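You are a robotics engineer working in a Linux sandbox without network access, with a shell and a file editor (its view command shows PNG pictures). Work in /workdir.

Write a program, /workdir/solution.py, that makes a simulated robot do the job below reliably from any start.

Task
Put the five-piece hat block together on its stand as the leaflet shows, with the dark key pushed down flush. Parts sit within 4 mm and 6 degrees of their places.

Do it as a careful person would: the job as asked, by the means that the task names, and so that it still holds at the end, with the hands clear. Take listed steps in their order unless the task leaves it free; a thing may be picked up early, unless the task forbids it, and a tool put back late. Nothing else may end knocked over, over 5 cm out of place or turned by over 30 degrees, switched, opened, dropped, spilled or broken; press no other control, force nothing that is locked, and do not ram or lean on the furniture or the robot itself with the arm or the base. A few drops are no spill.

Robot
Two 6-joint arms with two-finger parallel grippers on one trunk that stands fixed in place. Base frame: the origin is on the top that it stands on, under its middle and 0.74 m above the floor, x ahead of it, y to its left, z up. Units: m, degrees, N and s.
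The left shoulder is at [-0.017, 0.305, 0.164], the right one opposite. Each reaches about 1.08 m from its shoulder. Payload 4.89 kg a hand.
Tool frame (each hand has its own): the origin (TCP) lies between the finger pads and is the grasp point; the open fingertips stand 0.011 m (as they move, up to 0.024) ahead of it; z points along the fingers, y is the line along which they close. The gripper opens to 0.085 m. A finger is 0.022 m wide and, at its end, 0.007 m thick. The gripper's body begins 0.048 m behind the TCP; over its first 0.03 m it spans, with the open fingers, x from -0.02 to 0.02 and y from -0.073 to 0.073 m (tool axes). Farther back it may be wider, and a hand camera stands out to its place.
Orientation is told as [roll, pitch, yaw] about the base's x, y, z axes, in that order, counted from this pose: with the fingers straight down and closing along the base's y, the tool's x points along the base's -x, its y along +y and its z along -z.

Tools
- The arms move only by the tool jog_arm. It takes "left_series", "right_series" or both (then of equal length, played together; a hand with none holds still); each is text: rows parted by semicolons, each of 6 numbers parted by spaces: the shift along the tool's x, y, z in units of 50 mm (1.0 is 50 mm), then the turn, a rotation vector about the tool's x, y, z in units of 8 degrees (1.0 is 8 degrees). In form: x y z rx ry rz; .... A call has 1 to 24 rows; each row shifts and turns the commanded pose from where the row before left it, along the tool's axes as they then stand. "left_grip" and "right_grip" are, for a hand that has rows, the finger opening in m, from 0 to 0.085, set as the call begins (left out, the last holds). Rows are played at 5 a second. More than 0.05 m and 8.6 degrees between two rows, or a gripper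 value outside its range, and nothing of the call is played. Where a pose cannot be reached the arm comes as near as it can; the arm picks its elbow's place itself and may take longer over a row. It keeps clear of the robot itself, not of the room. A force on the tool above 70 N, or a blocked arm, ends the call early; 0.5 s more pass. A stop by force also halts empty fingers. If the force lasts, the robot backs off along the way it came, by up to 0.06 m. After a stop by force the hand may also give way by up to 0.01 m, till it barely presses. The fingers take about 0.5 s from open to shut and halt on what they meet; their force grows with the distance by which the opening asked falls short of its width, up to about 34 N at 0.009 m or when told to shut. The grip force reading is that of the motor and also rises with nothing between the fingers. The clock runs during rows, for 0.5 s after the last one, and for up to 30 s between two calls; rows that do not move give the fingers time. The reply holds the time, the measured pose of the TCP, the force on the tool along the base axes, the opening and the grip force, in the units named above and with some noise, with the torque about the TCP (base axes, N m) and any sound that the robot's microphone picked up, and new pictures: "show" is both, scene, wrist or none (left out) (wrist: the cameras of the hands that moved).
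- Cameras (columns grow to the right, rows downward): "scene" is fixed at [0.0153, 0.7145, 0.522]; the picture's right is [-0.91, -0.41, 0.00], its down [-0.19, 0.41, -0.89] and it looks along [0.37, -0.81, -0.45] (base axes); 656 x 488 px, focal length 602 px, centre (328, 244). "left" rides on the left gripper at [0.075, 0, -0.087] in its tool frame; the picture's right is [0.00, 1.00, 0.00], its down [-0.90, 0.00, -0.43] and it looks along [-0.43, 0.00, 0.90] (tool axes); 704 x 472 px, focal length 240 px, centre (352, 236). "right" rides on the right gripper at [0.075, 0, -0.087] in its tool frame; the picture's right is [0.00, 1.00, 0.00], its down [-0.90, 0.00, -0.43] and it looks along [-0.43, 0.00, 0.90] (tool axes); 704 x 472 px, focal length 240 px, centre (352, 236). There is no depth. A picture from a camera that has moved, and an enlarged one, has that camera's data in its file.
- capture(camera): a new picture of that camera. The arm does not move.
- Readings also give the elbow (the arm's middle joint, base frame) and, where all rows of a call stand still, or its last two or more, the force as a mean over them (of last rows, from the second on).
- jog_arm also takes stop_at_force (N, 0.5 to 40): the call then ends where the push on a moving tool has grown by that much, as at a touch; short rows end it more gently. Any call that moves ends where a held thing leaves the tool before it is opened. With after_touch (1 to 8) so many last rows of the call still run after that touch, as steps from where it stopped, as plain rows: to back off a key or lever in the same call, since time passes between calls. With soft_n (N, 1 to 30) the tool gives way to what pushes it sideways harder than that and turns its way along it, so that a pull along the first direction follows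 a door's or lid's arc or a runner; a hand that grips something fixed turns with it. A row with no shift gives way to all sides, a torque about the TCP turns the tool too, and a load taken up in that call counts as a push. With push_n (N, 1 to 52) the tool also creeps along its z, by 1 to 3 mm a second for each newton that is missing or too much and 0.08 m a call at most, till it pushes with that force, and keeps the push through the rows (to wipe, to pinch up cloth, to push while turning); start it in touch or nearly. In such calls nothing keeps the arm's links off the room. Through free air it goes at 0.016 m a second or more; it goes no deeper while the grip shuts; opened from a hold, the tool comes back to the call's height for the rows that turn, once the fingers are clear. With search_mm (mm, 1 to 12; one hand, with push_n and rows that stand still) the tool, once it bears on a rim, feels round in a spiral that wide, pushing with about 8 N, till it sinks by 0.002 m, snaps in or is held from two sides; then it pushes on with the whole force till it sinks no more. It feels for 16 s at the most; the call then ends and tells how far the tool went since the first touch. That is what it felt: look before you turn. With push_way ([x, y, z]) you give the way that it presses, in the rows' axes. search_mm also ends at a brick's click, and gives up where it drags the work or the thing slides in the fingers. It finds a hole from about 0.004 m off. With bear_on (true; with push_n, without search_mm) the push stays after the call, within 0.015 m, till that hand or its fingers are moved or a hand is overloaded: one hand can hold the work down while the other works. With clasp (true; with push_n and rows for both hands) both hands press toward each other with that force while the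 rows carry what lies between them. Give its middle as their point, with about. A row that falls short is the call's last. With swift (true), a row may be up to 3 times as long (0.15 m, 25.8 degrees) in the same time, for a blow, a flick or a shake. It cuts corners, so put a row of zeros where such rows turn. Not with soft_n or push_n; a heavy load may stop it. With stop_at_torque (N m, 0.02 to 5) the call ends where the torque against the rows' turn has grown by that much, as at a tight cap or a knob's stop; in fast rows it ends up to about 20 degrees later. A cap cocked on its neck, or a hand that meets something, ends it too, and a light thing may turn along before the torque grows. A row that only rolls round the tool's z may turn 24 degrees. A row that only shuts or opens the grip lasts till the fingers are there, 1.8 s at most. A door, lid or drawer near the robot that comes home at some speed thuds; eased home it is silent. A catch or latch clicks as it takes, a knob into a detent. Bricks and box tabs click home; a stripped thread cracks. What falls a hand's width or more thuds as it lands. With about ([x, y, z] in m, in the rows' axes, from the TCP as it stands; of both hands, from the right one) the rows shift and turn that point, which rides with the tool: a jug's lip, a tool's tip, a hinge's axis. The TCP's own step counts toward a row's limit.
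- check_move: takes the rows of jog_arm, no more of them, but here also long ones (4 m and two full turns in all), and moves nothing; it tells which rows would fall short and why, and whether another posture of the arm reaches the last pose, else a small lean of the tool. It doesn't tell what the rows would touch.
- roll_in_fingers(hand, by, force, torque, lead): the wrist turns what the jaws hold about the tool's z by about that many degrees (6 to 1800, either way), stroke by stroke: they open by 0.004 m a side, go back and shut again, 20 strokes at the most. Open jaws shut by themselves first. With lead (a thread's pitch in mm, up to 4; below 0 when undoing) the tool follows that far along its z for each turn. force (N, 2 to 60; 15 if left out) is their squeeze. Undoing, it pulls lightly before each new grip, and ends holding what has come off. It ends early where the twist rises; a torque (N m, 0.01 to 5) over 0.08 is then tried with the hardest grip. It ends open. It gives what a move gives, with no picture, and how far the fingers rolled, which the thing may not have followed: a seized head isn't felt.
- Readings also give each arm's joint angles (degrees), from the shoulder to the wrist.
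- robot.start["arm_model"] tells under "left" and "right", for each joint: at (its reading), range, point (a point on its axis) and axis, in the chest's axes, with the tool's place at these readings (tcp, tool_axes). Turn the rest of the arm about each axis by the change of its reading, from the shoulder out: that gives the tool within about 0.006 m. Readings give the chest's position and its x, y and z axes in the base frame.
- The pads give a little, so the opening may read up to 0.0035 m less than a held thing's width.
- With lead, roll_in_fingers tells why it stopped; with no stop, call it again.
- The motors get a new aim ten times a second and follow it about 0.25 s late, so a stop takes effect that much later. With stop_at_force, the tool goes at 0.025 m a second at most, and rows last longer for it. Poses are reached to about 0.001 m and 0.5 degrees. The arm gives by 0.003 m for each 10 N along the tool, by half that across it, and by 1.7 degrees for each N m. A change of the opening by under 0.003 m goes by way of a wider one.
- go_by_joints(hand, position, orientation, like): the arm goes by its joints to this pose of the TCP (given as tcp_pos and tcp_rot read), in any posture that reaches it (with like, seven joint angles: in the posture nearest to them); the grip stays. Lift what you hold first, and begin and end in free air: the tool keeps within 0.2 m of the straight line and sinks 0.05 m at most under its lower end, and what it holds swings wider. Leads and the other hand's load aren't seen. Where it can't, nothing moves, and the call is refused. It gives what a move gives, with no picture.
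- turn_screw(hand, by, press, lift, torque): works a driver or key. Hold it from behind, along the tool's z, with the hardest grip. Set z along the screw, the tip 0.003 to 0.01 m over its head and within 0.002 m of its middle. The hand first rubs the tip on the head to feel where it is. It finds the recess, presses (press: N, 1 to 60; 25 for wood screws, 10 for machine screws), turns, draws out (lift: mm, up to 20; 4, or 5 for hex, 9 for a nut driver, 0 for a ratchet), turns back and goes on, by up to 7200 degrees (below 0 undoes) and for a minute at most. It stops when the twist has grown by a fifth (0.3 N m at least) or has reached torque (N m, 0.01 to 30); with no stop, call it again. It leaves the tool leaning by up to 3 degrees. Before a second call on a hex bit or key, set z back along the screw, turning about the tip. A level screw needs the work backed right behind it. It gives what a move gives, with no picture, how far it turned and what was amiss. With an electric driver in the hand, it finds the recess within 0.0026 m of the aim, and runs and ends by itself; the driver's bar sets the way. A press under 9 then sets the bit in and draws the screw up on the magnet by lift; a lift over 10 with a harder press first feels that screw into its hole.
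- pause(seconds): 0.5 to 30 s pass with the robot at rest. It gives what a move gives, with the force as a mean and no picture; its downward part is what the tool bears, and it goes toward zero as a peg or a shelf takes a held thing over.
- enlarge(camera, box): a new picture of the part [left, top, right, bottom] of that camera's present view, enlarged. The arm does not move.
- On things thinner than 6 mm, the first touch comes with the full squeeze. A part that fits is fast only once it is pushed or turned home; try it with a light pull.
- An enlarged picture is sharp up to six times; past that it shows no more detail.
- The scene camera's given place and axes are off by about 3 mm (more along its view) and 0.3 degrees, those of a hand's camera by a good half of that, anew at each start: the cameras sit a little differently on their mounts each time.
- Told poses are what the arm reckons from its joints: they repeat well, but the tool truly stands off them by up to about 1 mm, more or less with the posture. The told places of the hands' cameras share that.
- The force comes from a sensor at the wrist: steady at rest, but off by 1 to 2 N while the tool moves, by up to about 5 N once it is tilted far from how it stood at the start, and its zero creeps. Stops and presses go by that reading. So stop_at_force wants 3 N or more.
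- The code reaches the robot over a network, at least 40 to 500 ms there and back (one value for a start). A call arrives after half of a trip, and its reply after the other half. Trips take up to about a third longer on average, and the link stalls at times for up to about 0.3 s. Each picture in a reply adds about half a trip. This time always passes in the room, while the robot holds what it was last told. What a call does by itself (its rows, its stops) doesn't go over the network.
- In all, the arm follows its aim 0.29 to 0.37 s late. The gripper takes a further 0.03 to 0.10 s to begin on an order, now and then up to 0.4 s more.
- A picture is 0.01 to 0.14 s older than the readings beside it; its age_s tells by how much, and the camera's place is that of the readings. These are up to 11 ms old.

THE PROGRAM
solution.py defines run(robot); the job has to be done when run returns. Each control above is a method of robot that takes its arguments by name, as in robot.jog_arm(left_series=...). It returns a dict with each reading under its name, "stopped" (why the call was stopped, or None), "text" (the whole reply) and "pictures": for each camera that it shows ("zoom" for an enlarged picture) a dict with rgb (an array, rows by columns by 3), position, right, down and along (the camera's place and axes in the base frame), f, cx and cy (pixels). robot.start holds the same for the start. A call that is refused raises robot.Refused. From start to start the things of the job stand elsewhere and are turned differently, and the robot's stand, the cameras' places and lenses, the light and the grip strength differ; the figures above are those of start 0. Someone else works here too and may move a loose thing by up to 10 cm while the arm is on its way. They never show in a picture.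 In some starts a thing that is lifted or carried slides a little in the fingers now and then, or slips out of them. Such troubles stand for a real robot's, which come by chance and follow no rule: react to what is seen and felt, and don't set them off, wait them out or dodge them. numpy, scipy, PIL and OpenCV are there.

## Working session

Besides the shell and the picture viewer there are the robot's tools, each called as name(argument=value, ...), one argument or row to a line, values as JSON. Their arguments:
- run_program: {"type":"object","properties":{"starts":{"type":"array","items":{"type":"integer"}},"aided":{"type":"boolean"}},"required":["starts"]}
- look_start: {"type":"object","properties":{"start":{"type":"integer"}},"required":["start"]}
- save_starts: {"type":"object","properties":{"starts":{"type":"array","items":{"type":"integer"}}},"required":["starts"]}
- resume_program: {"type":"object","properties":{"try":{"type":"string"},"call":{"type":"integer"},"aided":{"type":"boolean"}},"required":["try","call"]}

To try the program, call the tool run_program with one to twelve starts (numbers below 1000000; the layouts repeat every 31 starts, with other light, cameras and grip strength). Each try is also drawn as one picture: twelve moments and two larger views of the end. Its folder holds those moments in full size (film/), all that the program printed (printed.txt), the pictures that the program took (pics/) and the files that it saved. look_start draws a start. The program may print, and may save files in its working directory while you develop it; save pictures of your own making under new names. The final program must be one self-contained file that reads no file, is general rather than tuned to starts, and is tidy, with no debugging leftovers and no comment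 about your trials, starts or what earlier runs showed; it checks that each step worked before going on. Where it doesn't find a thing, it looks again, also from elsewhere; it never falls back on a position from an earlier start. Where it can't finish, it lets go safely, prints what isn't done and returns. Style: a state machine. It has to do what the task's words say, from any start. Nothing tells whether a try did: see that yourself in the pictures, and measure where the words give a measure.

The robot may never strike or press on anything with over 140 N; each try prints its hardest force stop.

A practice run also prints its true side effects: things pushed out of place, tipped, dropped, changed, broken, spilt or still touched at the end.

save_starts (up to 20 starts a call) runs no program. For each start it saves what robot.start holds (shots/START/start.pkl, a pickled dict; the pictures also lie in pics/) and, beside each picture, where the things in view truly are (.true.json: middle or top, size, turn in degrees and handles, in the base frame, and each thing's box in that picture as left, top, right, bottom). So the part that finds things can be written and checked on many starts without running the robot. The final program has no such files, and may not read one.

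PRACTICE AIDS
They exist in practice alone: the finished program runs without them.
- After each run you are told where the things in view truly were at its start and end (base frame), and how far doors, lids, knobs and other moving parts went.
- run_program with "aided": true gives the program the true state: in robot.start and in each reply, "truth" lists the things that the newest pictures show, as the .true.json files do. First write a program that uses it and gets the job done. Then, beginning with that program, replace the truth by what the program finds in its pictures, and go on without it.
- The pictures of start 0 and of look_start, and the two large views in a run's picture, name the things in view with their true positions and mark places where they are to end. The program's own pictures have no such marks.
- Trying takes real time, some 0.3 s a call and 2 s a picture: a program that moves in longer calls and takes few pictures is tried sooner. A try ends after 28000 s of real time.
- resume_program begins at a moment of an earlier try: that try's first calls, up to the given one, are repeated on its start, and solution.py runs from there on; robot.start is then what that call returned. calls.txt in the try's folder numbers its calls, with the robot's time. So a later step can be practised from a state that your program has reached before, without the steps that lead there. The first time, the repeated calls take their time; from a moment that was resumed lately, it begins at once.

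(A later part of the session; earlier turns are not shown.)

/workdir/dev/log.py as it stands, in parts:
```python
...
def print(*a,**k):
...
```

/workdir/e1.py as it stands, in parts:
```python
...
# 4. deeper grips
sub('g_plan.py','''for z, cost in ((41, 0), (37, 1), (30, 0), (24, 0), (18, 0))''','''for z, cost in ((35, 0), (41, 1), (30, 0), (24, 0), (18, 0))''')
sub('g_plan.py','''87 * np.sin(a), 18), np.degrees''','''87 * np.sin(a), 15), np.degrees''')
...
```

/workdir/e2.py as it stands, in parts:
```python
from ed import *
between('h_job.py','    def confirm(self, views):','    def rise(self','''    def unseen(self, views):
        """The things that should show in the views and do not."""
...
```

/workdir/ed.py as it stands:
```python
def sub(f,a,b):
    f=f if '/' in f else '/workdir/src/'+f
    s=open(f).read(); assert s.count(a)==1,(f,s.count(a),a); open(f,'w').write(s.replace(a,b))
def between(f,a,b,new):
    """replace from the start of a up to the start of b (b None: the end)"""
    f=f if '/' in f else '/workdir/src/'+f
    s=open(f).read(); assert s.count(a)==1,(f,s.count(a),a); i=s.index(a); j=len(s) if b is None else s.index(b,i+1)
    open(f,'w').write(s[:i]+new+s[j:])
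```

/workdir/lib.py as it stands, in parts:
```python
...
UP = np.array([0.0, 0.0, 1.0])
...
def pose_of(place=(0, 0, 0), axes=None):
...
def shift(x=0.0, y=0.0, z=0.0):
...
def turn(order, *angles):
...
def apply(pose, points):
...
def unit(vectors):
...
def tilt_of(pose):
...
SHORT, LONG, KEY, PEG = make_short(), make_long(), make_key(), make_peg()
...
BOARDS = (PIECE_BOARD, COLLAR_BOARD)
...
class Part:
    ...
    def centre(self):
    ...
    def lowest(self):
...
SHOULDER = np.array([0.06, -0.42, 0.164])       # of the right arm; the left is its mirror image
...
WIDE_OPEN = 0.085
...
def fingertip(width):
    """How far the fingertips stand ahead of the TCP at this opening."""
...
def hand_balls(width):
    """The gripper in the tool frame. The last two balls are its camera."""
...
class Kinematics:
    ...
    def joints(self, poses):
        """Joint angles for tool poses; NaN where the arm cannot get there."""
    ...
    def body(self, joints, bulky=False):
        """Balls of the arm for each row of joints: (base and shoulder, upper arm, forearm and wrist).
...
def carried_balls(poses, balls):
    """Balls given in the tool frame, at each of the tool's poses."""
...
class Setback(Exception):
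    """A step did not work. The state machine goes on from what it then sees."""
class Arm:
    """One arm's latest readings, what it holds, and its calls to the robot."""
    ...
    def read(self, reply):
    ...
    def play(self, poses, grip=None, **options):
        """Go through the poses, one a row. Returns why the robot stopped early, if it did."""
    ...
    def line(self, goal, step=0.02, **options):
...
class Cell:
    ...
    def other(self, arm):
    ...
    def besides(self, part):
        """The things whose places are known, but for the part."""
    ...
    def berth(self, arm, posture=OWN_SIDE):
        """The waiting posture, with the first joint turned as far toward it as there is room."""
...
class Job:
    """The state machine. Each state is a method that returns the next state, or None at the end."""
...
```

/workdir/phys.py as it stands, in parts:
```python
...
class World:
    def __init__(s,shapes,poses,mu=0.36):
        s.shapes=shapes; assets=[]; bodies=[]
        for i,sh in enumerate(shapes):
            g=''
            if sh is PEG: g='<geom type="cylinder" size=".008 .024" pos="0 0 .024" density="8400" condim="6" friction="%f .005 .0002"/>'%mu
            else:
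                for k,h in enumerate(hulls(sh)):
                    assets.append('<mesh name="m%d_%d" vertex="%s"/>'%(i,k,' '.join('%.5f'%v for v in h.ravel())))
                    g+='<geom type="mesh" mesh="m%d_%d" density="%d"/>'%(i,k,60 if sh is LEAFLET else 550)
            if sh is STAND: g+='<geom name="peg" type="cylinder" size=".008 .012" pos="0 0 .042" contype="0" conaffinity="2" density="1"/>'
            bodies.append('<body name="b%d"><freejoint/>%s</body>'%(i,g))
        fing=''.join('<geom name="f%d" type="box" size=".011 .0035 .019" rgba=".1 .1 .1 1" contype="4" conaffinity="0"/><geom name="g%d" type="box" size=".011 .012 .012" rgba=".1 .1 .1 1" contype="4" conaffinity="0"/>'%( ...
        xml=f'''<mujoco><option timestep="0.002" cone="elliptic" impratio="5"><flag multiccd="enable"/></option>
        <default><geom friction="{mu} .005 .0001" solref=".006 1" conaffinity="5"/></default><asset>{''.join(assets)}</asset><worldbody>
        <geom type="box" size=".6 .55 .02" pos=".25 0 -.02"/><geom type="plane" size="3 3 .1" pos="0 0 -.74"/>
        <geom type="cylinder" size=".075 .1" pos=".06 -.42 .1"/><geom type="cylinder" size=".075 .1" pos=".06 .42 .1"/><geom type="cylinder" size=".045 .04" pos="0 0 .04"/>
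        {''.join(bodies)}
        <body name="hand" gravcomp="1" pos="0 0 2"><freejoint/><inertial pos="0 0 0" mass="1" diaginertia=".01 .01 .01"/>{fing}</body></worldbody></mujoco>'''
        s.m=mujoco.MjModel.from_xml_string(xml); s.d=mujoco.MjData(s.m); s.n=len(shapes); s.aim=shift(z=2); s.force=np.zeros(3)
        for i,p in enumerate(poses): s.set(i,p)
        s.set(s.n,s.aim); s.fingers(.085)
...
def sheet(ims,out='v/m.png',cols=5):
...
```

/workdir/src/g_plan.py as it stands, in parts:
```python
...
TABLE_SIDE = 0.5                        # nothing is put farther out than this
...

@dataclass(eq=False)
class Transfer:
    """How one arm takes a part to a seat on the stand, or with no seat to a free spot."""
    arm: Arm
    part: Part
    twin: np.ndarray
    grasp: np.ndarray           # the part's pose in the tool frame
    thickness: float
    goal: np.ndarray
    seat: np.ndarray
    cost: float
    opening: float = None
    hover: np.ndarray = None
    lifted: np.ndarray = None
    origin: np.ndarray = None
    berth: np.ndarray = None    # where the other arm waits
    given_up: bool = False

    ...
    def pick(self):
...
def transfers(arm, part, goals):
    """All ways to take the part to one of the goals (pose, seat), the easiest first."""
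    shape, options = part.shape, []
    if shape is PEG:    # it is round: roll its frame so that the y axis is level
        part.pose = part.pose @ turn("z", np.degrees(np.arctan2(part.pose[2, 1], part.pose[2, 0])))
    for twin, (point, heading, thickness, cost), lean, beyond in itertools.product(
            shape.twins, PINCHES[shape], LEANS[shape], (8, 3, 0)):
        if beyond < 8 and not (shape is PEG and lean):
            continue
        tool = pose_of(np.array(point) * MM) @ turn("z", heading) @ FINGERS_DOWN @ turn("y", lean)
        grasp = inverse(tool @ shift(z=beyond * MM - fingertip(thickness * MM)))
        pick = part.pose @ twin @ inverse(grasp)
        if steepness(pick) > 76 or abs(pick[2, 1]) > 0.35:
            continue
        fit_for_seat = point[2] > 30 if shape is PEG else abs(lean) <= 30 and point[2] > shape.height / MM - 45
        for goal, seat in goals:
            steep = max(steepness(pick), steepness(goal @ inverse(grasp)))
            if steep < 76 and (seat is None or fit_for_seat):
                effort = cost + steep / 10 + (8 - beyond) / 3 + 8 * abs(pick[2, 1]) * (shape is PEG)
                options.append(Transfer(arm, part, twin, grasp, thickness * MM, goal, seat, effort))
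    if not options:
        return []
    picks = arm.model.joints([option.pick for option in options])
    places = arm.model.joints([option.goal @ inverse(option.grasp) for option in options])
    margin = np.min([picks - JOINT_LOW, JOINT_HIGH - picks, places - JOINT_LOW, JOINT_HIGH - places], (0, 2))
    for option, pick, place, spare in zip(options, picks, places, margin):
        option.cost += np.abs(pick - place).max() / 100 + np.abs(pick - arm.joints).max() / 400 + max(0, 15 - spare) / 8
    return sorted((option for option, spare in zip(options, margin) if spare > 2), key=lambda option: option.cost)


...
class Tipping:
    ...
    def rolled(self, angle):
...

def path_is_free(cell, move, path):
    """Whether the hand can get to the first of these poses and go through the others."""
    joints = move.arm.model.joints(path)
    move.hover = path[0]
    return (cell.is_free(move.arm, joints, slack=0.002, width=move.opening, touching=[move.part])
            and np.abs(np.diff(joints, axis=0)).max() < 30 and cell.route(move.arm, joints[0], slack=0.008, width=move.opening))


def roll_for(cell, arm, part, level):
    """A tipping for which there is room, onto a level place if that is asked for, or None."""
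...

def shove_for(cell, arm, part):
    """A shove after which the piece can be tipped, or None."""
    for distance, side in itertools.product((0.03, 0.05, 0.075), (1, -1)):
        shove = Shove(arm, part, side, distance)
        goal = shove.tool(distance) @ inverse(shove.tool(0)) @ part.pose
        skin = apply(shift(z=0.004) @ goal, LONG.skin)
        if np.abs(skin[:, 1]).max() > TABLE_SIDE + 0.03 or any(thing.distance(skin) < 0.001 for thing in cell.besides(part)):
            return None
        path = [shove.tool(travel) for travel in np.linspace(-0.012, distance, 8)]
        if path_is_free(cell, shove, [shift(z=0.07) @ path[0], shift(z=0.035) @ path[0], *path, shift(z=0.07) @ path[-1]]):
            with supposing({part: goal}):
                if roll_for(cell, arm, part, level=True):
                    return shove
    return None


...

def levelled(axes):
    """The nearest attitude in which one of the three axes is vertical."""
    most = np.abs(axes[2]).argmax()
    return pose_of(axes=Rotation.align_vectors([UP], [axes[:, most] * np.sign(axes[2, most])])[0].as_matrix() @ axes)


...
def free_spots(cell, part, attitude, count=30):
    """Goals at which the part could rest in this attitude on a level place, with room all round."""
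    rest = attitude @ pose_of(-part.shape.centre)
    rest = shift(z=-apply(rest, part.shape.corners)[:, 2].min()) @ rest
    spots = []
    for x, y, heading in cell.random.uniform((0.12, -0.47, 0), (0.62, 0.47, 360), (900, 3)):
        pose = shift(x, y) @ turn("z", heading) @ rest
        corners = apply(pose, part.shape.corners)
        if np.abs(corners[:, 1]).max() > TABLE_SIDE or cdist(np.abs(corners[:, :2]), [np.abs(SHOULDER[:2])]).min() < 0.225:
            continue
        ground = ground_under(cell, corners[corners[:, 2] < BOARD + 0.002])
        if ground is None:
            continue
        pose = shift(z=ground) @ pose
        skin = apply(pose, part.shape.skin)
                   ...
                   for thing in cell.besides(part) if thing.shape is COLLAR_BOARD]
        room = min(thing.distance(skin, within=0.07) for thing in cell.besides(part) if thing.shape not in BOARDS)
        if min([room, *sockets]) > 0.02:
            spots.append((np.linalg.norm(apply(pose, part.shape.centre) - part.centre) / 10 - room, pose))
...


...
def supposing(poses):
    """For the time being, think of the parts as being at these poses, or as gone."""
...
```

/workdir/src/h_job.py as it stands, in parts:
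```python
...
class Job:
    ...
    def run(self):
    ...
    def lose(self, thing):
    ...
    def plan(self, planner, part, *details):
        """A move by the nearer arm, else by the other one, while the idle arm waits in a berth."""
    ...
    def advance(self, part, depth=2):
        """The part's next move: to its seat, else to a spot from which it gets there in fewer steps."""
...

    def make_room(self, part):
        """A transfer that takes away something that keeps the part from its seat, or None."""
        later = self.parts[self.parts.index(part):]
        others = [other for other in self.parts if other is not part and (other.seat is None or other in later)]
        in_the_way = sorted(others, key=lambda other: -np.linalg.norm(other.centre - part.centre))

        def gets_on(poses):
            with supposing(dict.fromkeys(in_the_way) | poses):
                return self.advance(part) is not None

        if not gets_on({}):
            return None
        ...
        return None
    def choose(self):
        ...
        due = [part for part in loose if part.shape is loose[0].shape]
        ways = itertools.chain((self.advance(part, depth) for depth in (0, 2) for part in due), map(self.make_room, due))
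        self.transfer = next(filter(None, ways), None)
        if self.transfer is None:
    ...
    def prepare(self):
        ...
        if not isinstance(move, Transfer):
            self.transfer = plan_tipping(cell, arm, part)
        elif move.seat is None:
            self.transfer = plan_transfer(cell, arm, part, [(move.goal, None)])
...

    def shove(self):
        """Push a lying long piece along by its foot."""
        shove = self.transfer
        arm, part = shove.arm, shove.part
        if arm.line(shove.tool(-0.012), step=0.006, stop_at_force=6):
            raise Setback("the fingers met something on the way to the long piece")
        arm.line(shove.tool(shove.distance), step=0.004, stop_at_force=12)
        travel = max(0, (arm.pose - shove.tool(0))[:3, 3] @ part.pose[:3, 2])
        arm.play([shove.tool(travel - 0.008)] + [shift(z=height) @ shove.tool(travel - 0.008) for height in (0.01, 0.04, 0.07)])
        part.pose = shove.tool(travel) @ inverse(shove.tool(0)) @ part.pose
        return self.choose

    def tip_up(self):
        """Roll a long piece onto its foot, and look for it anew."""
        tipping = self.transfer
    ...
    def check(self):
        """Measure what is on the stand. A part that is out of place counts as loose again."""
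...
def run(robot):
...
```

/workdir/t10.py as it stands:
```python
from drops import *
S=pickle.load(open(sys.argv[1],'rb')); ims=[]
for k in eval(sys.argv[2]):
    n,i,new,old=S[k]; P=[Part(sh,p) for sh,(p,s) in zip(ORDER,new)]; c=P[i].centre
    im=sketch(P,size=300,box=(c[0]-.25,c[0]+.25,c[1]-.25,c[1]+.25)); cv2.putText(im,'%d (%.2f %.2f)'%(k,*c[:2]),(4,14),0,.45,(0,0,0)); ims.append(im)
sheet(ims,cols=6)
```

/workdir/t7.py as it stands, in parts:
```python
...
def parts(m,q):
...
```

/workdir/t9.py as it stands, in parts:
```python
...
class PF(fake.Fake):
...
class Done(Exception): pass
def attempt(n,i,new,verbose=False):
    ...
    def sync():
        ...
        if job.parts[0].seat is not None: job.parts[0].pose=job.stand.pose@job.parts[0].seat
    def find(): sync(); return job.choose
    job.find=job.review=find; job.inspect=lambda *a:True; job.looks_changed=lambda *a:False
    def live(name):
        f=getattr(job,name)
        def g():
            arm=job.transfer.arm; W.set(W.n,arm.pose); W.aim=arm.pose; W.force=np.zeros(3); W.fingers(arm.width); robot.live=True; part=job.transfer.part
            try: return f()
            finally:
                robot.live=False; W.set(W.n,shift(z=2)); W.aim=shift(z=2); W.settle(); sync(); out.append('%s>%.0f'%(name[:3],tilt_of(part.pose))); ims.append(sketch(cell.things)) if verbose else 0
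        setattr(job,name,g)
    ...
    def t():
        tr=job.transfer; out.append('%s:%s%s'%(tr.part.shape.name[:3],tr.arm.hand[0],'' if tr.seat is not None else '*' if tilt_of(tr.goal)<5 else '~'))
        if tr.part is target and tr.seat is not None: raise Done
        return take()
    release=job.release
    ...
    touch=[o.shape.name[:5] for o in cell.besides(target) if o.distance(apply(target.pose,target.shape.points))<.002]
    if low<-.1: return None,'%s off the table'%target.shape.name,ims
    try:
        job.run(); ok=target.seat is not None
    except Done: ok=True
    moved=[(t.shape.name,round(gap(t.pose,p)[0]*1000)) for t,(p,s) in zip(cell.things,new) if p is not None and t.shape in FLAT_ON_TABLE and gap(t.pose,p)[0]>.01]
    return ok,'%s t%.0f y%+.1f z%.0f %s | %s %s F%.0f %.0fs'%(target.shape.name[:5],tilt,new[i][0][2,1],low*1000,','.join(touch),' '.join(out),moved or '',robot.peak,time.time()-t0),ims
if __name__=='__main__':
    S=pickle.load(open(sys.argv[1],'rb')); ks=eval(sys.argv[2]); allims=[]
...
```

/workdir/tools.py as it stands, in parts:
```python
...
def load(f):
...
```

View /workdir/v/m.png

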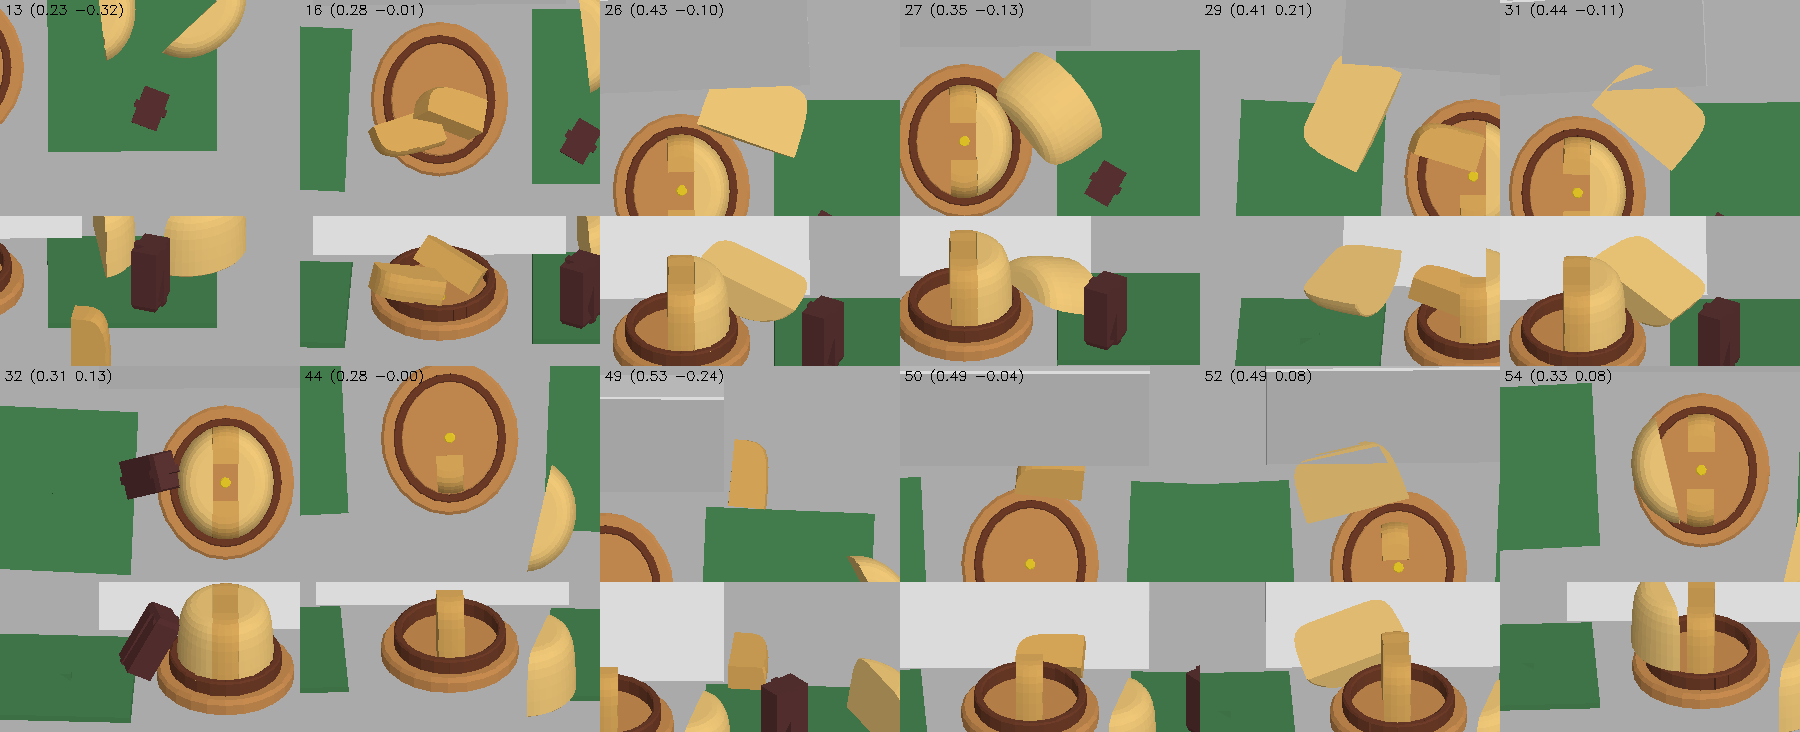

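```bash
cd /workdir && cat > e3.py <<'EOF'
from ed import *
between('g_plan.py','''@dataclass(eq=False)
class Shove:''','def path_is_free','''@dataclass(eq=False)
class Shove:
    """How one arm slides a part over the table, out of a corner or off what props it up."""
    arm: Arm
    part: Part
    way: np.ndarray
    distance: float
    opening: float
    touch: np.ndarray           # the tool's pose as the fingers meet the part
    hover: np.ndarray = None
    berth: np.ndarray = None

    def tool(self, travel):
        return pose_of(self.way * travel) @ self.touch


''')
between('g_plan.py','def shove_for(cell','def levelled(','''def slides(cell, part):
    """The ways and distances that the part could slide, as (room gained, way, distance), the best first."""
    skin, others, found = apply(shift(z=0.004) @ part.pose, part.shape.skin), cell.besides(part), []
    limits = [min(0.001, thing.distance(skin) - 0.002) for thing in others]
    axis = unit(part.pose[:3, 2 if 45 < tilt_of(part.pose) < 135 else 0] * (1, 1, 0))
    for heading in range(0, 360, 30):
        way = apply(turn("z", heading), axis)
        for distance in np.arange(0.015, 0.14, 0.015):
            moved = skin + way * distance
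            if any(thing.distance(moved) < limit for thing, limit in zip(others, limits)):
                break
            if distance > 0.02 and in_working_area(moved):
                gain = room_round(cell, part, moved) - room_round(cell, part, skin)
                found.append((gain - distance / 8 - 0.01 * bool(heading % 90), way, distance))
    return sorted(found, key=lambda slide: -slide[0])


def shove_along(cell, arm, part, way, distance):
    """A shove of the part that the hand has room for, or None."""
    for height, opening, side in itertools.product((0.016, 0.034), (WIDE_OPEN * (part.shape is LONG) or 0.03, 0), (1, -1)):
        place = part.centre * (1, 1, 0) + UP * (part.lowest + height + fingertip(opening))
        axes = np.stack([side * way, side * np.cross(way, UP), -UP], 1)
        poses = [pose_of(place - way * back, axes) for back in np.arange(0.14, 0, -0.002)]
        hands = carried_balls(poses, hand_balls(opening))
        touch = next((pose for pose, hand in zip(poses, hands) if part.distance(hand[:, :3], hand[:, 3]) < 0), None)
        if touch is not None:
            shove = Shove(arm, part, way, distance, opening, touch)
            path = [shove.tool(travel) for travel in np.linspace(-0.012, distance, 12)]
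            if path_is_free(cell, shove, [shift(z=0.07) @ path[0], shift(z=0.035) @ path[0], *path, shift(z=0.07) @ path[-1]]):
                return shove
    return None


def plan_shove(cell, arm, part):
    """A shove that leaves more room round the part, or None."""
    shoves = (shove_along(cell, arm, part, way, distance) for gain, way, distance in slides(cell, part) if gain > 0)
    return next(filter(None, shoves), None)


def plan_tipping(cell, arm, part):
    """The next move in standing up a long piece: the roll, or a shove to where it can be rolled."""
    def shoves():
        for _, way, distance in slides(cell, part):
            with supposing({part: pose_of(way * distance) @ part.pose}):
                leads_on = roll_for(cell, arm, part, level=True)
            yield leads_on and shove_along(cell, arm, part, way, distance)

    return roll_for(cell, arm, part, level=True) or next(filter(None, shoves()), None) or roll_for(cell, arm, part, level=False)


def lies_flat(part):
    return part.shape is LONG and abs(part.pose[2, 1]) > 0.97


def in_working_area(points):
    """Whether the points are well on the table, and not close by a shoulder."""
    inside = (np.abs(points[:, 1]) < TABLE_SIDE) & (points[:, 0] > 0.03) & (points[:, 0] < 0.7)
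    return inside.all() and cdist(np.abs(points[:, :2]), [np.abs(SHOULDER[:2])]).min() > 0.2


def room_round(cell, part, skin):
    """How far these points of the part are from the nearest other thing that stands up from the table."""
    return min(thing.distance(skin, within=0.07) for thing in cell.besides(part) if thing.shape not in BOARDS)


''')
sub('g_plan.py','''        room = min(thing.distance(skin, within=0.07) for thing in cell.besides(part) if thing.shape not in BOARDS)
''','''        room = room_round(cell, part, skin)
''')
sub('g_plan.py','''abs(pick[2, 1]) > 0.35:''','''abs(pick[2, 1]) > (0.35 if shape is PEG else 0.8):''')
sub('g_plan.py','''8 * abs(pick[2, 1]) * (shape is PEG)''','''abs(pick[2, 1]) * (8 if shape is PEG else 4)''')
sub('h_job.py','''        later = self.parts[self.parts.index(part):]
''','''        later = self.parts[[other.shape for other in self.parts].index(part.shape):]
''')
sub('h_job.py','''        ways = itertools.chain((self.advance(part, depth) for depth in (0, 2) for part in due), map(self.make_room, due))
''','''        ways = itertools.chain((self.advance(part, depth) for depth in (0, 2) for part in due), map(self.make_room, due),
                               (self.plan(plan_shove, part) for part in due))
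''')
sub('h_job.py','''            self.transfer = plan_tipping(cell, arm, part)
''','''            self.transfer = lies_flat(part) and plan_tipping(cell, arm, part) or plan_shove(cell, arm, part)
''')
between('h_job.py','    def shove(self):','    def tip_up(self','''    def shove(self):
        """Slide the part along with the fingers, and look for it anew."""
        shove = self.transfer
        arm, part = shove.arm, shove.part
        if arm.line(shove.tool(-0.012), step=0.006, stop_at_force=6):
            raise Setback(f"the fingers met something on the way to the {part.shape.name}")
        arm.line(shove.tool(shove.distance), step=0.004, stop_at_force=12)
        travel = max(0, (arm.pose - shove.touch)[:3, 3] @ shove.way)
        arm.play([shift(z=height) @ shove.tool(travel - 0.008) for height in (0, 0.01, 0.04, 0.07)])
        part.pose = pose_of(shove.way * travel) @ part.pose
        part.lose()
        return self.review

''')
EOF
python3 e3.py && python3 build.py lib && python3 - <<'EOF'
import re
s=open('/workdir/t9.py').read()
s=s.replace("    try:\n        job.run()","    import signal\n    def alarm(*a): raise TimeoutError\n    signal.signal(signal.SIGALRM,alarm); signal.alarm(int(os.environ.get('LIM',60)))\n    try:\n        job.run()").replace("    except Done: ok=True\n","    except Done: ok=True\n    except TimeoutError: out.append('TIMEOUT')\n    signal.alarm(0)\n")
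s=s.replace("        if tr.part is target and tr.seat is not None: raise Done\n","        if tr.part is target and tr.seat is not None: raise Done\n")
s=s.replace("    if low<-.1:","    if target.shape is KEY and any(p.seat is None for p in job.parts[:-1]): return None,'early key',ims\n    if low<-.1:")
s=s.replace("    def find(): sync(); return job.choose\n","    def find():\n        sync()\n        if target.seat is not None: raise Done\n        return job.choose\n    def check():\n        if target.seat is not None: raise Done\n        return job.choose\n    job.check=check\n")
open('/workdir/t9.py','w').write(s)
EOF
(timeout 560 python3 t9.py v/drops1.pkl "[16,26,27,29,31]" > v/a0.txt 2>&1 &) ; timeout 560 python3 t9.py v/drops1.pkl "[32,49,50,52,54]" > v/a1.txt 2>&1; sleep 20; cat v/a0.txt v/a1.txt | sort -n | cut -c1-250
```

```text
                          ~~~~~~~~~~~~~~~^^^^^
                          ~~~~~~~~~~~~~~~^^^^^
                    ^^^^^^^^^^^^
                    ^^^^^^^^^^^^
               ~~~~~~~^^^^^^^^^^^^^^^^^^^^^^^^^^^^^^^^^^^
               ~~~~~~~^^^^^^^^^^^^^^^^^^^^^^^^^^^^^^^^^^^
           ~~~~~~~~~^^^^^^^^^^^^^^^^^^^^^^^^^^^^^^^
           ~~~~~~~~~^^^^^^^^^^^^^^^^^^^^^^^^^^^^^^^
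    arm.rest(3, grip=move.opening)
    arm.rest(3, grip=move.opening)
    if not s.live: return super().jog_arm(**k)
    if not s.live: return super().jog_arm(**k)
    job.run(); ok=target.seat is not None
    job.run(); ok=target.seat is not None
    ok,txt,ims=attempt(*S[k][:3],verbose=len(sys.argv)>3); print(k,'L%d'%S[k][0],{True:'ok',False:'FAIL',None:'--'}[ok],txt,flush=True); allims+=ims
    ok,txt,ims=attempt(*S[k][:3],verbose=len(sys.argv)>3); print(k,'L%d'%S[k][0],{True:'ok',False:'FAIL',None:'--'}[ok],txt,flush=True); allims+=ims
    reply = self.robot.jog_arm(**{f"{self.hand}_series": self.rows_to(poses[first:first + 24])}, **options)
    reply = self.robot.jog_arm(**{f"{self.hand}_series": self.rows_to(poses[first:first + 24])}, **options)
    return self.play([self.pose] * rows, **options)
    return self.play([self.pose] * rows, **options)
    s.r[h+'_width']=tr.thickness if w==0 and tr and tr.part.seat is None else w
    s.r[h+'_width']=tr.thickness if w==0 and tr and tr.part.seat is None else w
    state = state()
    state = state()
    ~~~~~~~^^
    ~~~~~~~^^
    ~~~~~~~~^^^^^^^^^^^^^^^^^^^^^^
    ~~~~~~~~^^^^^^^^^^^^^^^^^^^^^^
  File "/workdir/fake.py", line 27, in jog_arm
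  File "/workdir/fake.py", line 27, in jog_arm
  File "/workdir/lib.py", line 1465, in run
  File "/workdir/lib.py", line 1465, in run
  File "/workdir/lib.py", line 1736, in approach
  File "/workdir/lib.py", line 1736, in approach
  File "/workdir/lib.py", line 825, in play
  File "/workdir/lib.py", line 825, in play
  File "/workdir/lib.py", line 839, in rest
  File "/workdir/lib.py", line 839, in rest
  File "/workdir/t9.py", line 6, in jog_arm
  File "/workdir/t9.py", line 6, in jog_arm
  File "/workdir/t9.py", line 76, in attempt
  File "/workdir/t9.py", line 76, in attempt
  File "/workdir/t9.py", line 86, in <module>
  File "/workdir/t9.py", line 86, in <module>
AttributeError: 'Shove' object has no attribute 'thickness'
AttributeError: 'Shove' object has no attribute 'thickness'
Traceback (most recent call last):
Traceback (most recent call last):
16 L4 ok short t64 y-0.8 z30 stand,short | sho:r  F0 0s
32 L4 FAIL key t151 y-0.5 z0 long ,colla | [There is no way to take the key.] [Not done, still to be put in place: key.]  F0 8s
```

```bash
cd /workdir && sed -i "s/if w==0 and tr and tr.part.seat is None else w/if w==0 and isinstance(tr,Transfer) and tr.part.seat is None else w/" fake.py && cat > par.sh <<'EOF'
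#!/bin/bash
# par.sh FILE LIST : two workers
(timeout 560 python3 t9.py $1 "list($2)[0::2]" > v/a0.txt 2>&1 &) ; timeout 560 python3 t9.py $1 "list($2)[1::2]" > v/a1.txt 2>&1; while pgrep -f t9.py >/dev/null; do sleep 1; done; cat v/a0.txt v/a1.txt | sort -n -s | cut -c1-250
EOF
chmod +x par.sh; ./par.sh v/drops1.pkl "[26,27,29,31,49,50,52,54]"
```

```text
26 L4 ok long  t93 y-0.9 z7 leafl,stand,piece | sho>94 sho>94 [Setback: the fingers met something on the way to t] sho>94 [Setback: the fingers met something on the way to t] sho>94 [Setback: the fingers met something on the way to t] sho>94 [Setback
27 L4 FAIL long  t66 y+0.9 z8 piece,colla | [There is no way to take the long piece.] [Not done, still to be put in place: long piece, ke]  F0 1s
29 L4 FAIL long  t94 y-1.0 z8 colla | sho>94 sho>94 [Setback: the fingers met something on the way to t] sho>94 tip>0 TIMEOUT  F48 60s
31 L4 FAIL long  t84 y-0.9 z-0 leafl,piece | [There is no way to take the long piece.] [Not done, still to be put in place: long piece, ke]  F0 1s
49 L8 ok short t90 y-1.0 z-0 piece | sho>90 sho:r  F9 6s
50 L8 FAIL short t89 y-0.8 z-0 leafl | [There is no way to take the short piece.] [Not done, still to be put in place: short piece, l]  F0 3s
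52 L8 FAIL long  t70 y-0.9 z-0 leafl,stand | lon:r [There is no way to take the long piece.] [Not done, still to be put in place: long piece, ke]  F0 3s
54 L8 ok long  t0 y-0.0 z48 colla | lon:l  F0 0s
```

```bash
cd /workdir && cat > t11.py <<'EOF'
from t9 import *
S=pickle.load(open(sys.argv[1],'rb'))
def setup(k):
    n,i,new,old=S[k]; robot=PF(n); job=Job(robot); cell=job.cell; robot.job=job
    for th,(p,s) in zip(cell.things,new): th.pose,th.seat=p,s
    cell.ceiling=0
    for arm in cell.arms:
        T=arm.model.tool(cell.berth(arm))[0]; robot.T[arm.hand]=T; arm.pose=T; arm.joints=arm.model.joints(T)[0]
    return job,cell,cell.things[i]
if __name__=='__main__':
  for k in eval(sys.argv[2]):
    job,cell,part=setup(k); sl=slides(cell,part); print(k,'centre',part.centre.round(3),'low',part.lowest.round(4),len(sl))
    best={}
    for g,w,d in sl: best.setdefault(round(np.degrees(np.arctan2(w[1],w[0]))),(g,w,d))
    for h,(g,w,d) in best.items(): print('   ',h,'gain %.3f d %.3f'%(g,d),[bool(shove_along(cell,a,part,w,d)) for a in cell.arms])
EOF
python3 t11.py v/drops1.pkl "[26,27,29,31,50,52]"; grep -h "^26" v/a?.txt | cut -c1-900
```

```text
26 centre [ 0.432 -0.105  0.039] low 0.0067 16
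    -108 gain 0.024 d 0.135 [True, True]
    -138 gain -0.006 d 0.090 [False, False]
27 centre [ 0.35  -0.133  0.057] low 0.0081 11
    -82 gain -0.002 d 0.135 [False, False]
    -142 gain -0.003 d 0.030 [True, True]
    -52 gain -0.006 d 0.030 [False, False]
    -112 gain -0.006 d 0.030 [False, False]
29 centre [0.408 0.214 0.035] low 0.0079 43
    155 gain 0.030 d 0.045 [False, False]
    125 gain 0.027 d 0.090 [True, True]
    95 gain 0.016 d 0.135 [True, True]
    -175 gain 0.007 d 0.030 [False, False]
    -115 gain 0.002 d 0.030 [True, True]
    -145 gain -0.004 d 0.030 [True, True]
    65 gain -0.012 d 0.135 [True, True]
    -85 gain -0.018 d 0.030 [True, True]
    -55 gain -0.030 d 0.030 [True, True]
    35 gain -0.034 d 0.030 [True, True]
31 centre [ 0.436 -0.112  0.038] low -0.0 0
50 centre [ 0.489 -0.036  0.036] low -0.0 7
    -96 gain -0.001 d 0.090 [True, True]
    84 gain -0.004 d 0.030 [True, True]
52 centre [0.494 0.078 0.049] low -0.0 3
    110 gain 0.003 d 0.060 [False, False]
26 L4 ok long  t93 y-0.9 z7 leafl,stand,piece | sho>94 sho>94 [Setback: the fingers met something on the way to t] sho>94 [Setback: the fingers met something on the way to t] sho>94 [Setback: the fingers met something on the way to t] sho>94 [Setback: the fingers met something on the way to t] sho>94 [Setback: the fingers met something on the way to t] sho>94 [Setback: the fingers met something on the way to t] sho>94 [Setback: the fingers met something on the way to t] sho>94 tip>0 lon:r  F41 33s
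```

```bash
cd /workdir && cat > t12.py <<'EOF'
from t9 import *
S=pickle.load(open(sys.argv[1],'rb'))
play=Arm.play
def p(arm,poses,grip=None,**o):
    r=play(arm,poses,grip,**o)
    if arm.robot.live:
        W=arm.robot.W; con={(W.m.body(W.m.geom_bodyid[c.geom1]).name,W.m.body(W.m.geom_bodyid[c.geom2]).name) for c in W.d.contact}
        sys.stdout.write('%s %s %s miss %s F %s w %.3f %s\n'%(len(poses),o,r,((arm.pose-poses[-1])[:3,3]*1000).round(),arm.force.round(),arm.width,[c for c in con if 'hand' in c]))
    return r
Arm.play=p
ok,txt,ims=attempt(*S[int(sys.argv[2])][:3],verbose=True); print(txt); sheet(ims[:8],cols=4)
EOF
LIM=15 python3 t12.py v/drops1.pkl 26 | cut -c1-200
```

```text
12 {'stop_at_force': 6} None miss [ 0. -0. -0.] F [-0. -0.  0.] w 0.000 []
37 {'stop_at_force': 12} None miss [ 0.  0. -0.] F [ 0.  1. -0.] w 0.000 [('hand', 'b3')]
4 {} None miss [-0.  0. -0.] F [ 0.  0. -0.] w 0.000 []
12 {'stop_at_force': 6} force miss [-0.  0. 34.] F [-0.  1.  4.] w 0.085 [('hand', 'b3')]
12 {'stop_at_force': 6} force miss [-0.  0. 34.] F [-1.  1.  4.] w 0.085 [('hand', 'b3')]
12 {'stop_at_force': 6} force miss [-0.  0. 34.] F [-1.  1.  4.] w 0.085 [('hand', 'b3')]
long  t93 y-0.9 z7 leafl,stand,piece | sho>94 sho>94 [Setback: the fingers met something on the way to t] sho>94 [Setback: the fingers met something on the way to t] sho>94 [Setback: the fingers met s
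```

```bash
cd /workdir && cat > e4.py <<'EOF'
from ed import *
between('g_plan.py','def shove_along(cell','def plan_tipping(','''def shove_along(cell, arm, part, way, distance):
    """A shove of the part that the hand has room for, or None."""
    openings = WIDE_OPEN if part.shape is LONG else 0.03, 0
    for height, opening, side in itertools.product((0.016, 0.034), openings, (1, -1)):
        place = part.centre * (1, 1, 0) + UP * (part.lowest + height + fingertip(opening))
        axes = np.stack([side * way, side * np.cross(way, UP), -UP], 1)
        poses = [pose_of(place - way * back, axes) for back in np.arange(0.14, 0, -0.002)]
        descending = carried_balls([shift(z=-0.015 * k) for k in range(4)], hand_balls(opening)).reshape(-1, 4)
        hands = zip(poses, carried_balls(poses, descending))
        touch = next((pose for pose, hand in hands if part.distance(hand[:, :3], hand[:, 3]) < 0), None)
        if touch is not None:
            shove = Shove(arm, part, way, distance, opening, touch)
            if path_is_free(cell, shove, [*shove.rise(-0.012)[::-1], *map(shove.tool, np.linspace(0, distance, 12)), *shove.rise(distance - 0.02)]):
                return shove
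    return None


def plan_shove(cell, arm, part):
    """A shove that leaves more room round the part, or None."""
    shoves = (shove_along(cell, arm, part, way, distance) for gain, way, distance in slides(cell, part) if gain > 0.005)
    return next(filter(None, shoves), None)


''')
sub('g_plan.py','''        return pose_of(self.way * travel) @ self.touch
''','''        return pose_of(self.way * travel) @ self.touch

    def rise(self, travel):
        return [shift(z=height) @ self.tool(travel) for height in (0, 0.015, 0.04, 0.07)]
''')
sub('g_plan.py','''                gain = room_round(cell, part, moved) - room_round(cell, part, skin)
                found.append((gain - distance / 8 - 0.01 * bool(heading % 90), way, distance))
    return sorted(found, key=lambda slide: -slide[0])
''','''                gain = room_round(cell, part, moved) - room_round(cell, part, skin)
                found.append((distance / 8 + 0.01 * bool(heading % 90) - gain, gain, way, distance))
    return [slide[1:] for slide in sorted(found, key=lambda slide: slide[0])]
''')
sub('h_job.py','''        arm.play([shift(z=height) @ shove.tool(travel - 0.008) for height in (0, 0.01, 0.04, 0.07)])
''','''        arm.play(shove.rise(max(travel - 0.02, -0.012)))
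''')
sub('h_job.py','''    def make_room(self, part):
        """A transfer that takes away something that keeps the part from its seat, or None."""''','''    def dislodge(self, part):
        """A shove for a part that cannot be taken where it is, or None."""
        return self.plan(plan_shove, part)

    def make_room(self, part, next_move):
        """A move that takes away something that keeps the part from its next move, or None."""''')
sub('h_job.py','''                return self.advance(part) is not None

        if not gets_on''','''                return next_move(part) is not None

        if not gets_on''')
sub('h_job.py','''        ways = itertools.chain((self.advance(part, depth) for depth in (0, 2) for part in due), map(self.make_room, due),
                               (self.plan(plan_shove, part) for part in due))
        self.transfer = next(filter(None, ways), None)
''','''        ways = (lambda part: self.advance(part, 0), self.advance, lambda part: self.make_room(part, self.advance),
                self.dislodge, lambda part: self.make_room(part, self.dislodge))
        self.transfer = next(filter(None, (way(part) for way in ways for part in due)), None)
''')
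EOF
python3 e4.py && python3 build.py lib && ./par.sh v/drops1.pkl "[26,27,29,31,49,50,52,54]"
```

```text
26 L4 ok long  t93 y-0.9 z7 leafl,stand,piece | sho>94 sho>94 [Setback: the fingers met something on the way to t] sho>94 [Setback: the fingers met something on the way to t] sho>94 [Setback: the fingers met something on the way to t] sho>94 [Setback
27 L4 ok long  t66 y+0.9 z8 piece,colla | key:r* sho>81 key:r* tip>0 lon:r  F51 22s
29 L4 FAIL long  t94 y-1.0 z8 colla | sho>94 tip>0 TIMEOUT  F48 60s
31 L4 FAIL long  t84 y-0.9 z-0 leafl,piece | [There is no way to take the long piece.] [Not done, still to be put in place: long piece, ke]  F0 1s
49 L8 ok short t90 y-1.0 z-0 piece | sho>90 sho:r  F9 7s
50 L8 FAIL short t89 y-0.8 z-0 leafl | sho>90 [There is no way to take the short piece.] [Not done, still to be put in place: short piece, l]  F9 10s
52 L8 FAIL long  t70 y-0.9 z-0 leafl,stand | lon:r [There is no way to take the long piece.] [Not done, still to be put in place: long piece, ke]  F0 3s
54 L8 ok long  t0 y-0.0 z48 colla | lon:l  F0 0s
```

```bash
cd /workdir && cat >> t12.py <<'EOF'
EOF
sed -i "s|^    return r$|    if arm.robot.live and r:\n        t=arm.robot.job.transfer; h=carried_balls(arm.pose,hand_balls(arm.width))[0]; sys.stdout.write('  dist %.4f touch %s way %s at %s moved %s\\\\n'%(t.part.distance(h[:,:3],h[:,3]),t.touch[:3,3].round(3),t.way.round(2),arm.pose[:3,3].round(3),np.round(gap(t.part.pose,W.get(arm.robot.job.cell.things.index(t.part))),3)))\n    return r|" t12.py && LIM=10 python3 t12.py v/drops1.pkl 26 | cut -c1-200
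```

```text
12 {'stop_at_force': 6} None miss [ 0. -0. -0.] F [-0. -0.  0.] w 0.000 []
37 {'stop_at_force': 12} None miss [ 0.  0. -0.] F [ 0.  1. -0.] w 0.000 [('hand', 'b3')]
4 {} None miss [ 0. -0. -0.] F [-0.  0. -0.] w 0.000 []
12 {'stop_at_force': 6} force miss [-0.  0. 33.] F [-0.  1.  3.] w 0.085 [('hand', 'b3')]
  dist 0.0080 touch [ 0.377 -0.12   0.035] way [ 0.19 -0.98  0.  ] at [ 0.374 -0.109  0.068] moved [ 0.016 15.371]
12 {'stop_at_force': 6} force miss [-0.  0. 34.] F [-1.  1.  4.] w 0.085 [('hand', 'b3')]
  dist 0.0094 touch [ 0.37  -0.126  0.035] way [ 0.29 -0.96  0.  ] at [ 0.367 -0.114  0.069] moved [ 0.02  18.614]
long  t93 y-0.9 z7 leafl,stand,piece | sho>94 sho>94 [Setback: the fingers met something on the way to t] TIMEOUT  F9 10s
```

View /workdir/v/m.png

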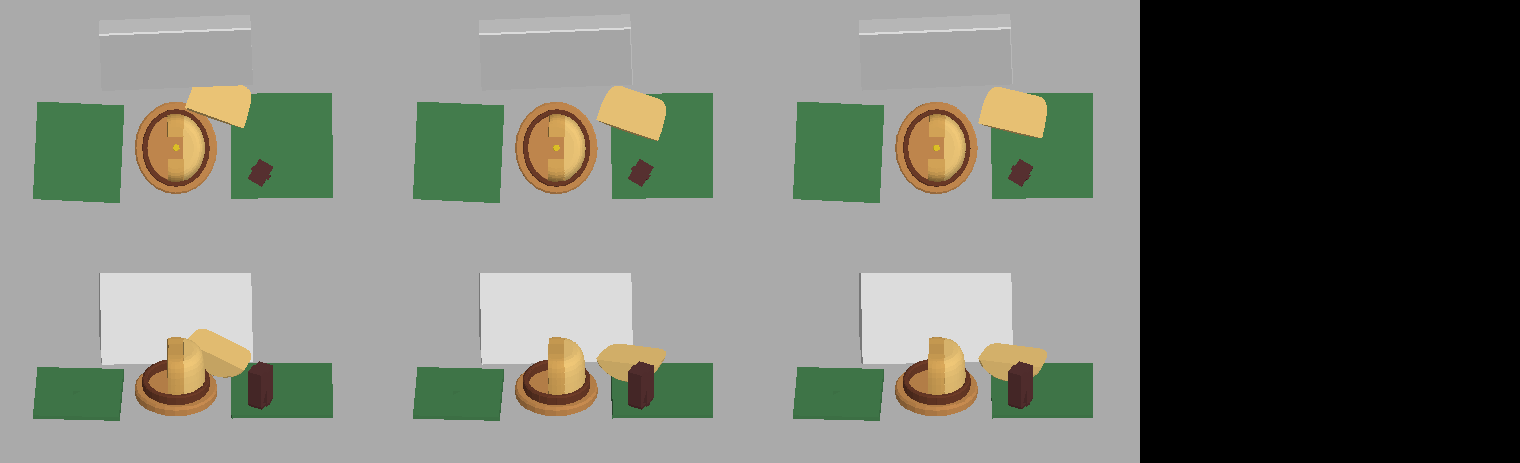

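```bash
cd /workdir && sed -i "s|        s.m=mujoco.MjModel.from_xml_string(xml); s.d=mujoco.MjData(s.m);|        s.m=mujoco.MjModel.from_xml_string(xml); s.d=mujoco.MjData(s.m); [s.m.dof_damping.__setitem__(slice(6*i+3,6*i+6),.003) for i,sh in enumerate(shapes) if sh is LONG];|" phys.py && (LIM=40 nohup python3 t9.py v/drops1.pkl "range(0,292,2)" > v/b0.txt 2>&1 &) ; (LIM=40 nohup python3 t9.py v/drops1.pkl "range(1,292,2)" > v/b1.txt 2>&1 &); sleep 570; wc -l v/b?.txt
```

```text
  145 v/b0.txt
  146 v/b1.txt
  291 total
```

```bash
cd /workdir && sleep 20; cat v/b?.txt | awk '{print $4,$3}' | sort | uniq -c; cat v/b?.txt | sort -n | grep FAIL | sed 's/\[Not done[^]]*\]//; s/There is no way to take/NOWAY/' | cut -c1-190
```

```text
      1 colla FAIL
     35 colla ok
      4 early --
      2 key FAIL
     34 key ok
      2 long --
     14 long FAIL
     92 long ok
      2 peg FAIL
     34 peg ok
      2 short FAIL
     70 short ok
29 L4 FAIL long  t94 y-1.0 z8 colla | sho>94 sho>94 [Setback: the fingers met something on the way to t] tip>0 TIMEOUT  F48 40s
31 L4 FAIL long  t84 y-0.9 z-0 leafl,piece | [NOWAY the long piece.]   F0 1s
32 L4 FAIL key t151 y-0.5 z0 long ,colla | [NOWAY the key.]   F0 10s
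50 L8 FAIL short t89 y-0.8 z-0 leafl | sho>90 [NOWAY the short piece.]   F9 10s
52 L8 FAIL long  t70 y-0.9 z-0 leafl,stand | lon:r [NOWAY the long piece.]   F0 4s
53 L8 FAIL long  t90 y+1.0 z8 piece | sho>90 [Setback: the fingers met something on the way to t] sho>90 [Setback: the fingers met something on the way to t] sho>90 [Setback: the fingers met
55 L8 FAIL long  t121 y+0.9 z-0 piece | TIMEOUT  F0 40s
61 L8 FAIL long  t41 y+0.7 z-0 stand,colla | sho>82 sho>74 [Setback: the fingers met something on the way to t] [NOWAY the long piece.]   F9 17s
98 L11 FAIL key t166 y-0.1 z0 colla | sho>166 TIMEOUT  F9 40s
102 L17 FAIL peg t90 y+0.0 z-0 colla | TIMEOUT  F0 40s
136 L19 FAIL colla t0 y+0.0 z24 stand | [NOWAY the collar.]   F0 2s
145 L19 FAIL short t90 y+0.0 z-0  | [NOWAY the short piece.]   F0 5s
149 L19 FAIL long  t149 y+0.5 z-0 leafl | lon:r [NOWAY the long piece.]   F0 5s
151 L19 FAIL long  t84 y-1.0 z1 leafl,stand,piece,colla | lon:r [NOWAY the long piece.]   F0 3s
155 L19 FAIL long  t94 y-1.0 z8 piece,colla | sho>94 sho>94 sho>94 sho>94 sho>94 sho>94 sho>94 sho>94 sho>94 sho>94 sho>94 TIMEOUT  F9 40s
187 L23 FAIL long  t95 y-1.0 z-0 colla | sho>97 sho>94 [NOWAY the long piece.]   F9 5s
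199 L26 FAIL peg t90 y+0.9 z-0  | [NOWAY the peg.]   F0 37s
212 L26 FAIL long  t89 y+1.0 z-0 piece | lon:r [NOWAY the long piece.]   F0 2s
218 L26 FAIL long  t54 y-0.8 z-0 long ,piece,colla,key | [NOWAY the long piece.]   F0 1s
222 L26 FAIL long  t66 y-0.9 z8 leafl,piece | sho>99 [NOWAY the long piece.]   F9 7s
283 L30 FAIL long  t69 y-0.9 z-0 leafl,stand,piece | [NOWAY the long piece.]   F0 1s
```

```bash
cd /workdir && python3 t10.py v/drops1.pkl "[53,55,61,102,136,145,149,155,187,199,212,222]"; LIM=10 python3 t12.py v/drops1.pkl 53 2>&1 | cut -c1-200 | head -12;  python3 t10.py v/drops1.pkl "[53,55,61,102,136,145,149,155,187,199,212,222]"
```

```text
12 {'stop_at_force': 6} force miss [-0. -0. 30.] F [-1. -2.  5.] w 0.085 [('hand', 'b2')]
  dist 0.0195 touch [ 0.304 -0.424  0.035] way [0.34 0.94 0.  ] at [ 0.3   -0.435  0.065] moved [0.    0.237]
12 {'stop_at_force': 6} force miss [-0. -0. 29.] F [-1. -2.  6.] w 0.085 [('hand', 'b2')]
  dist 0.0194 touch [ 0.304 -0.423  0.035] way [0.34 0.94 0.  ] at [ 0.3   -0.435  0.065] moved [0.    0.174]
12 {'stop_at_force': 6} force miss [-0. -0. 30.] F [-1. -2.  5.] w 0.085 [('hand', 'b2')]
  dist 0.0194 touch [ 0.304 -0.423  0.035] way [0.34 0.94 0.  ] at [ 0.3   -0.435  0.065] moved [0.    0.119]
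12 {'stop_at_force': 6} force miss [-0. -0. 30.] F [-1. -2.  5.] w 0.085 [('hand', 'b2')]
  dist 0.0194 touch [ 0.304 -0.423  0.035] way [0.34 0.94 0.  ] at [ 0.3   -0.434  0.065] moved [0.   0.12]
12 {'stop_at_force': 6} force miss [-0. -0. 30.] F [-1. -2.  5.] w 0.085 [('hand', 'b2')]
  dist 0.0194 touch [ 0.304 -0.423  0.035] way [0.34 0.94 0.  ] at [ 0.3   -0.434  0.065] moved [0.    0.127]
12 {'stop_at_force': 6} force miss [-0. -0. 30.] F [-1. -2.  5.] w 0.085 [('hand', 'b2')]
  dist 0.0194 touch [ 0.304 -0.423  0.035] way [0.33 0.94 0.  ] at [ 0.3   -0.434  0.065] moved [0.    0.131]
```

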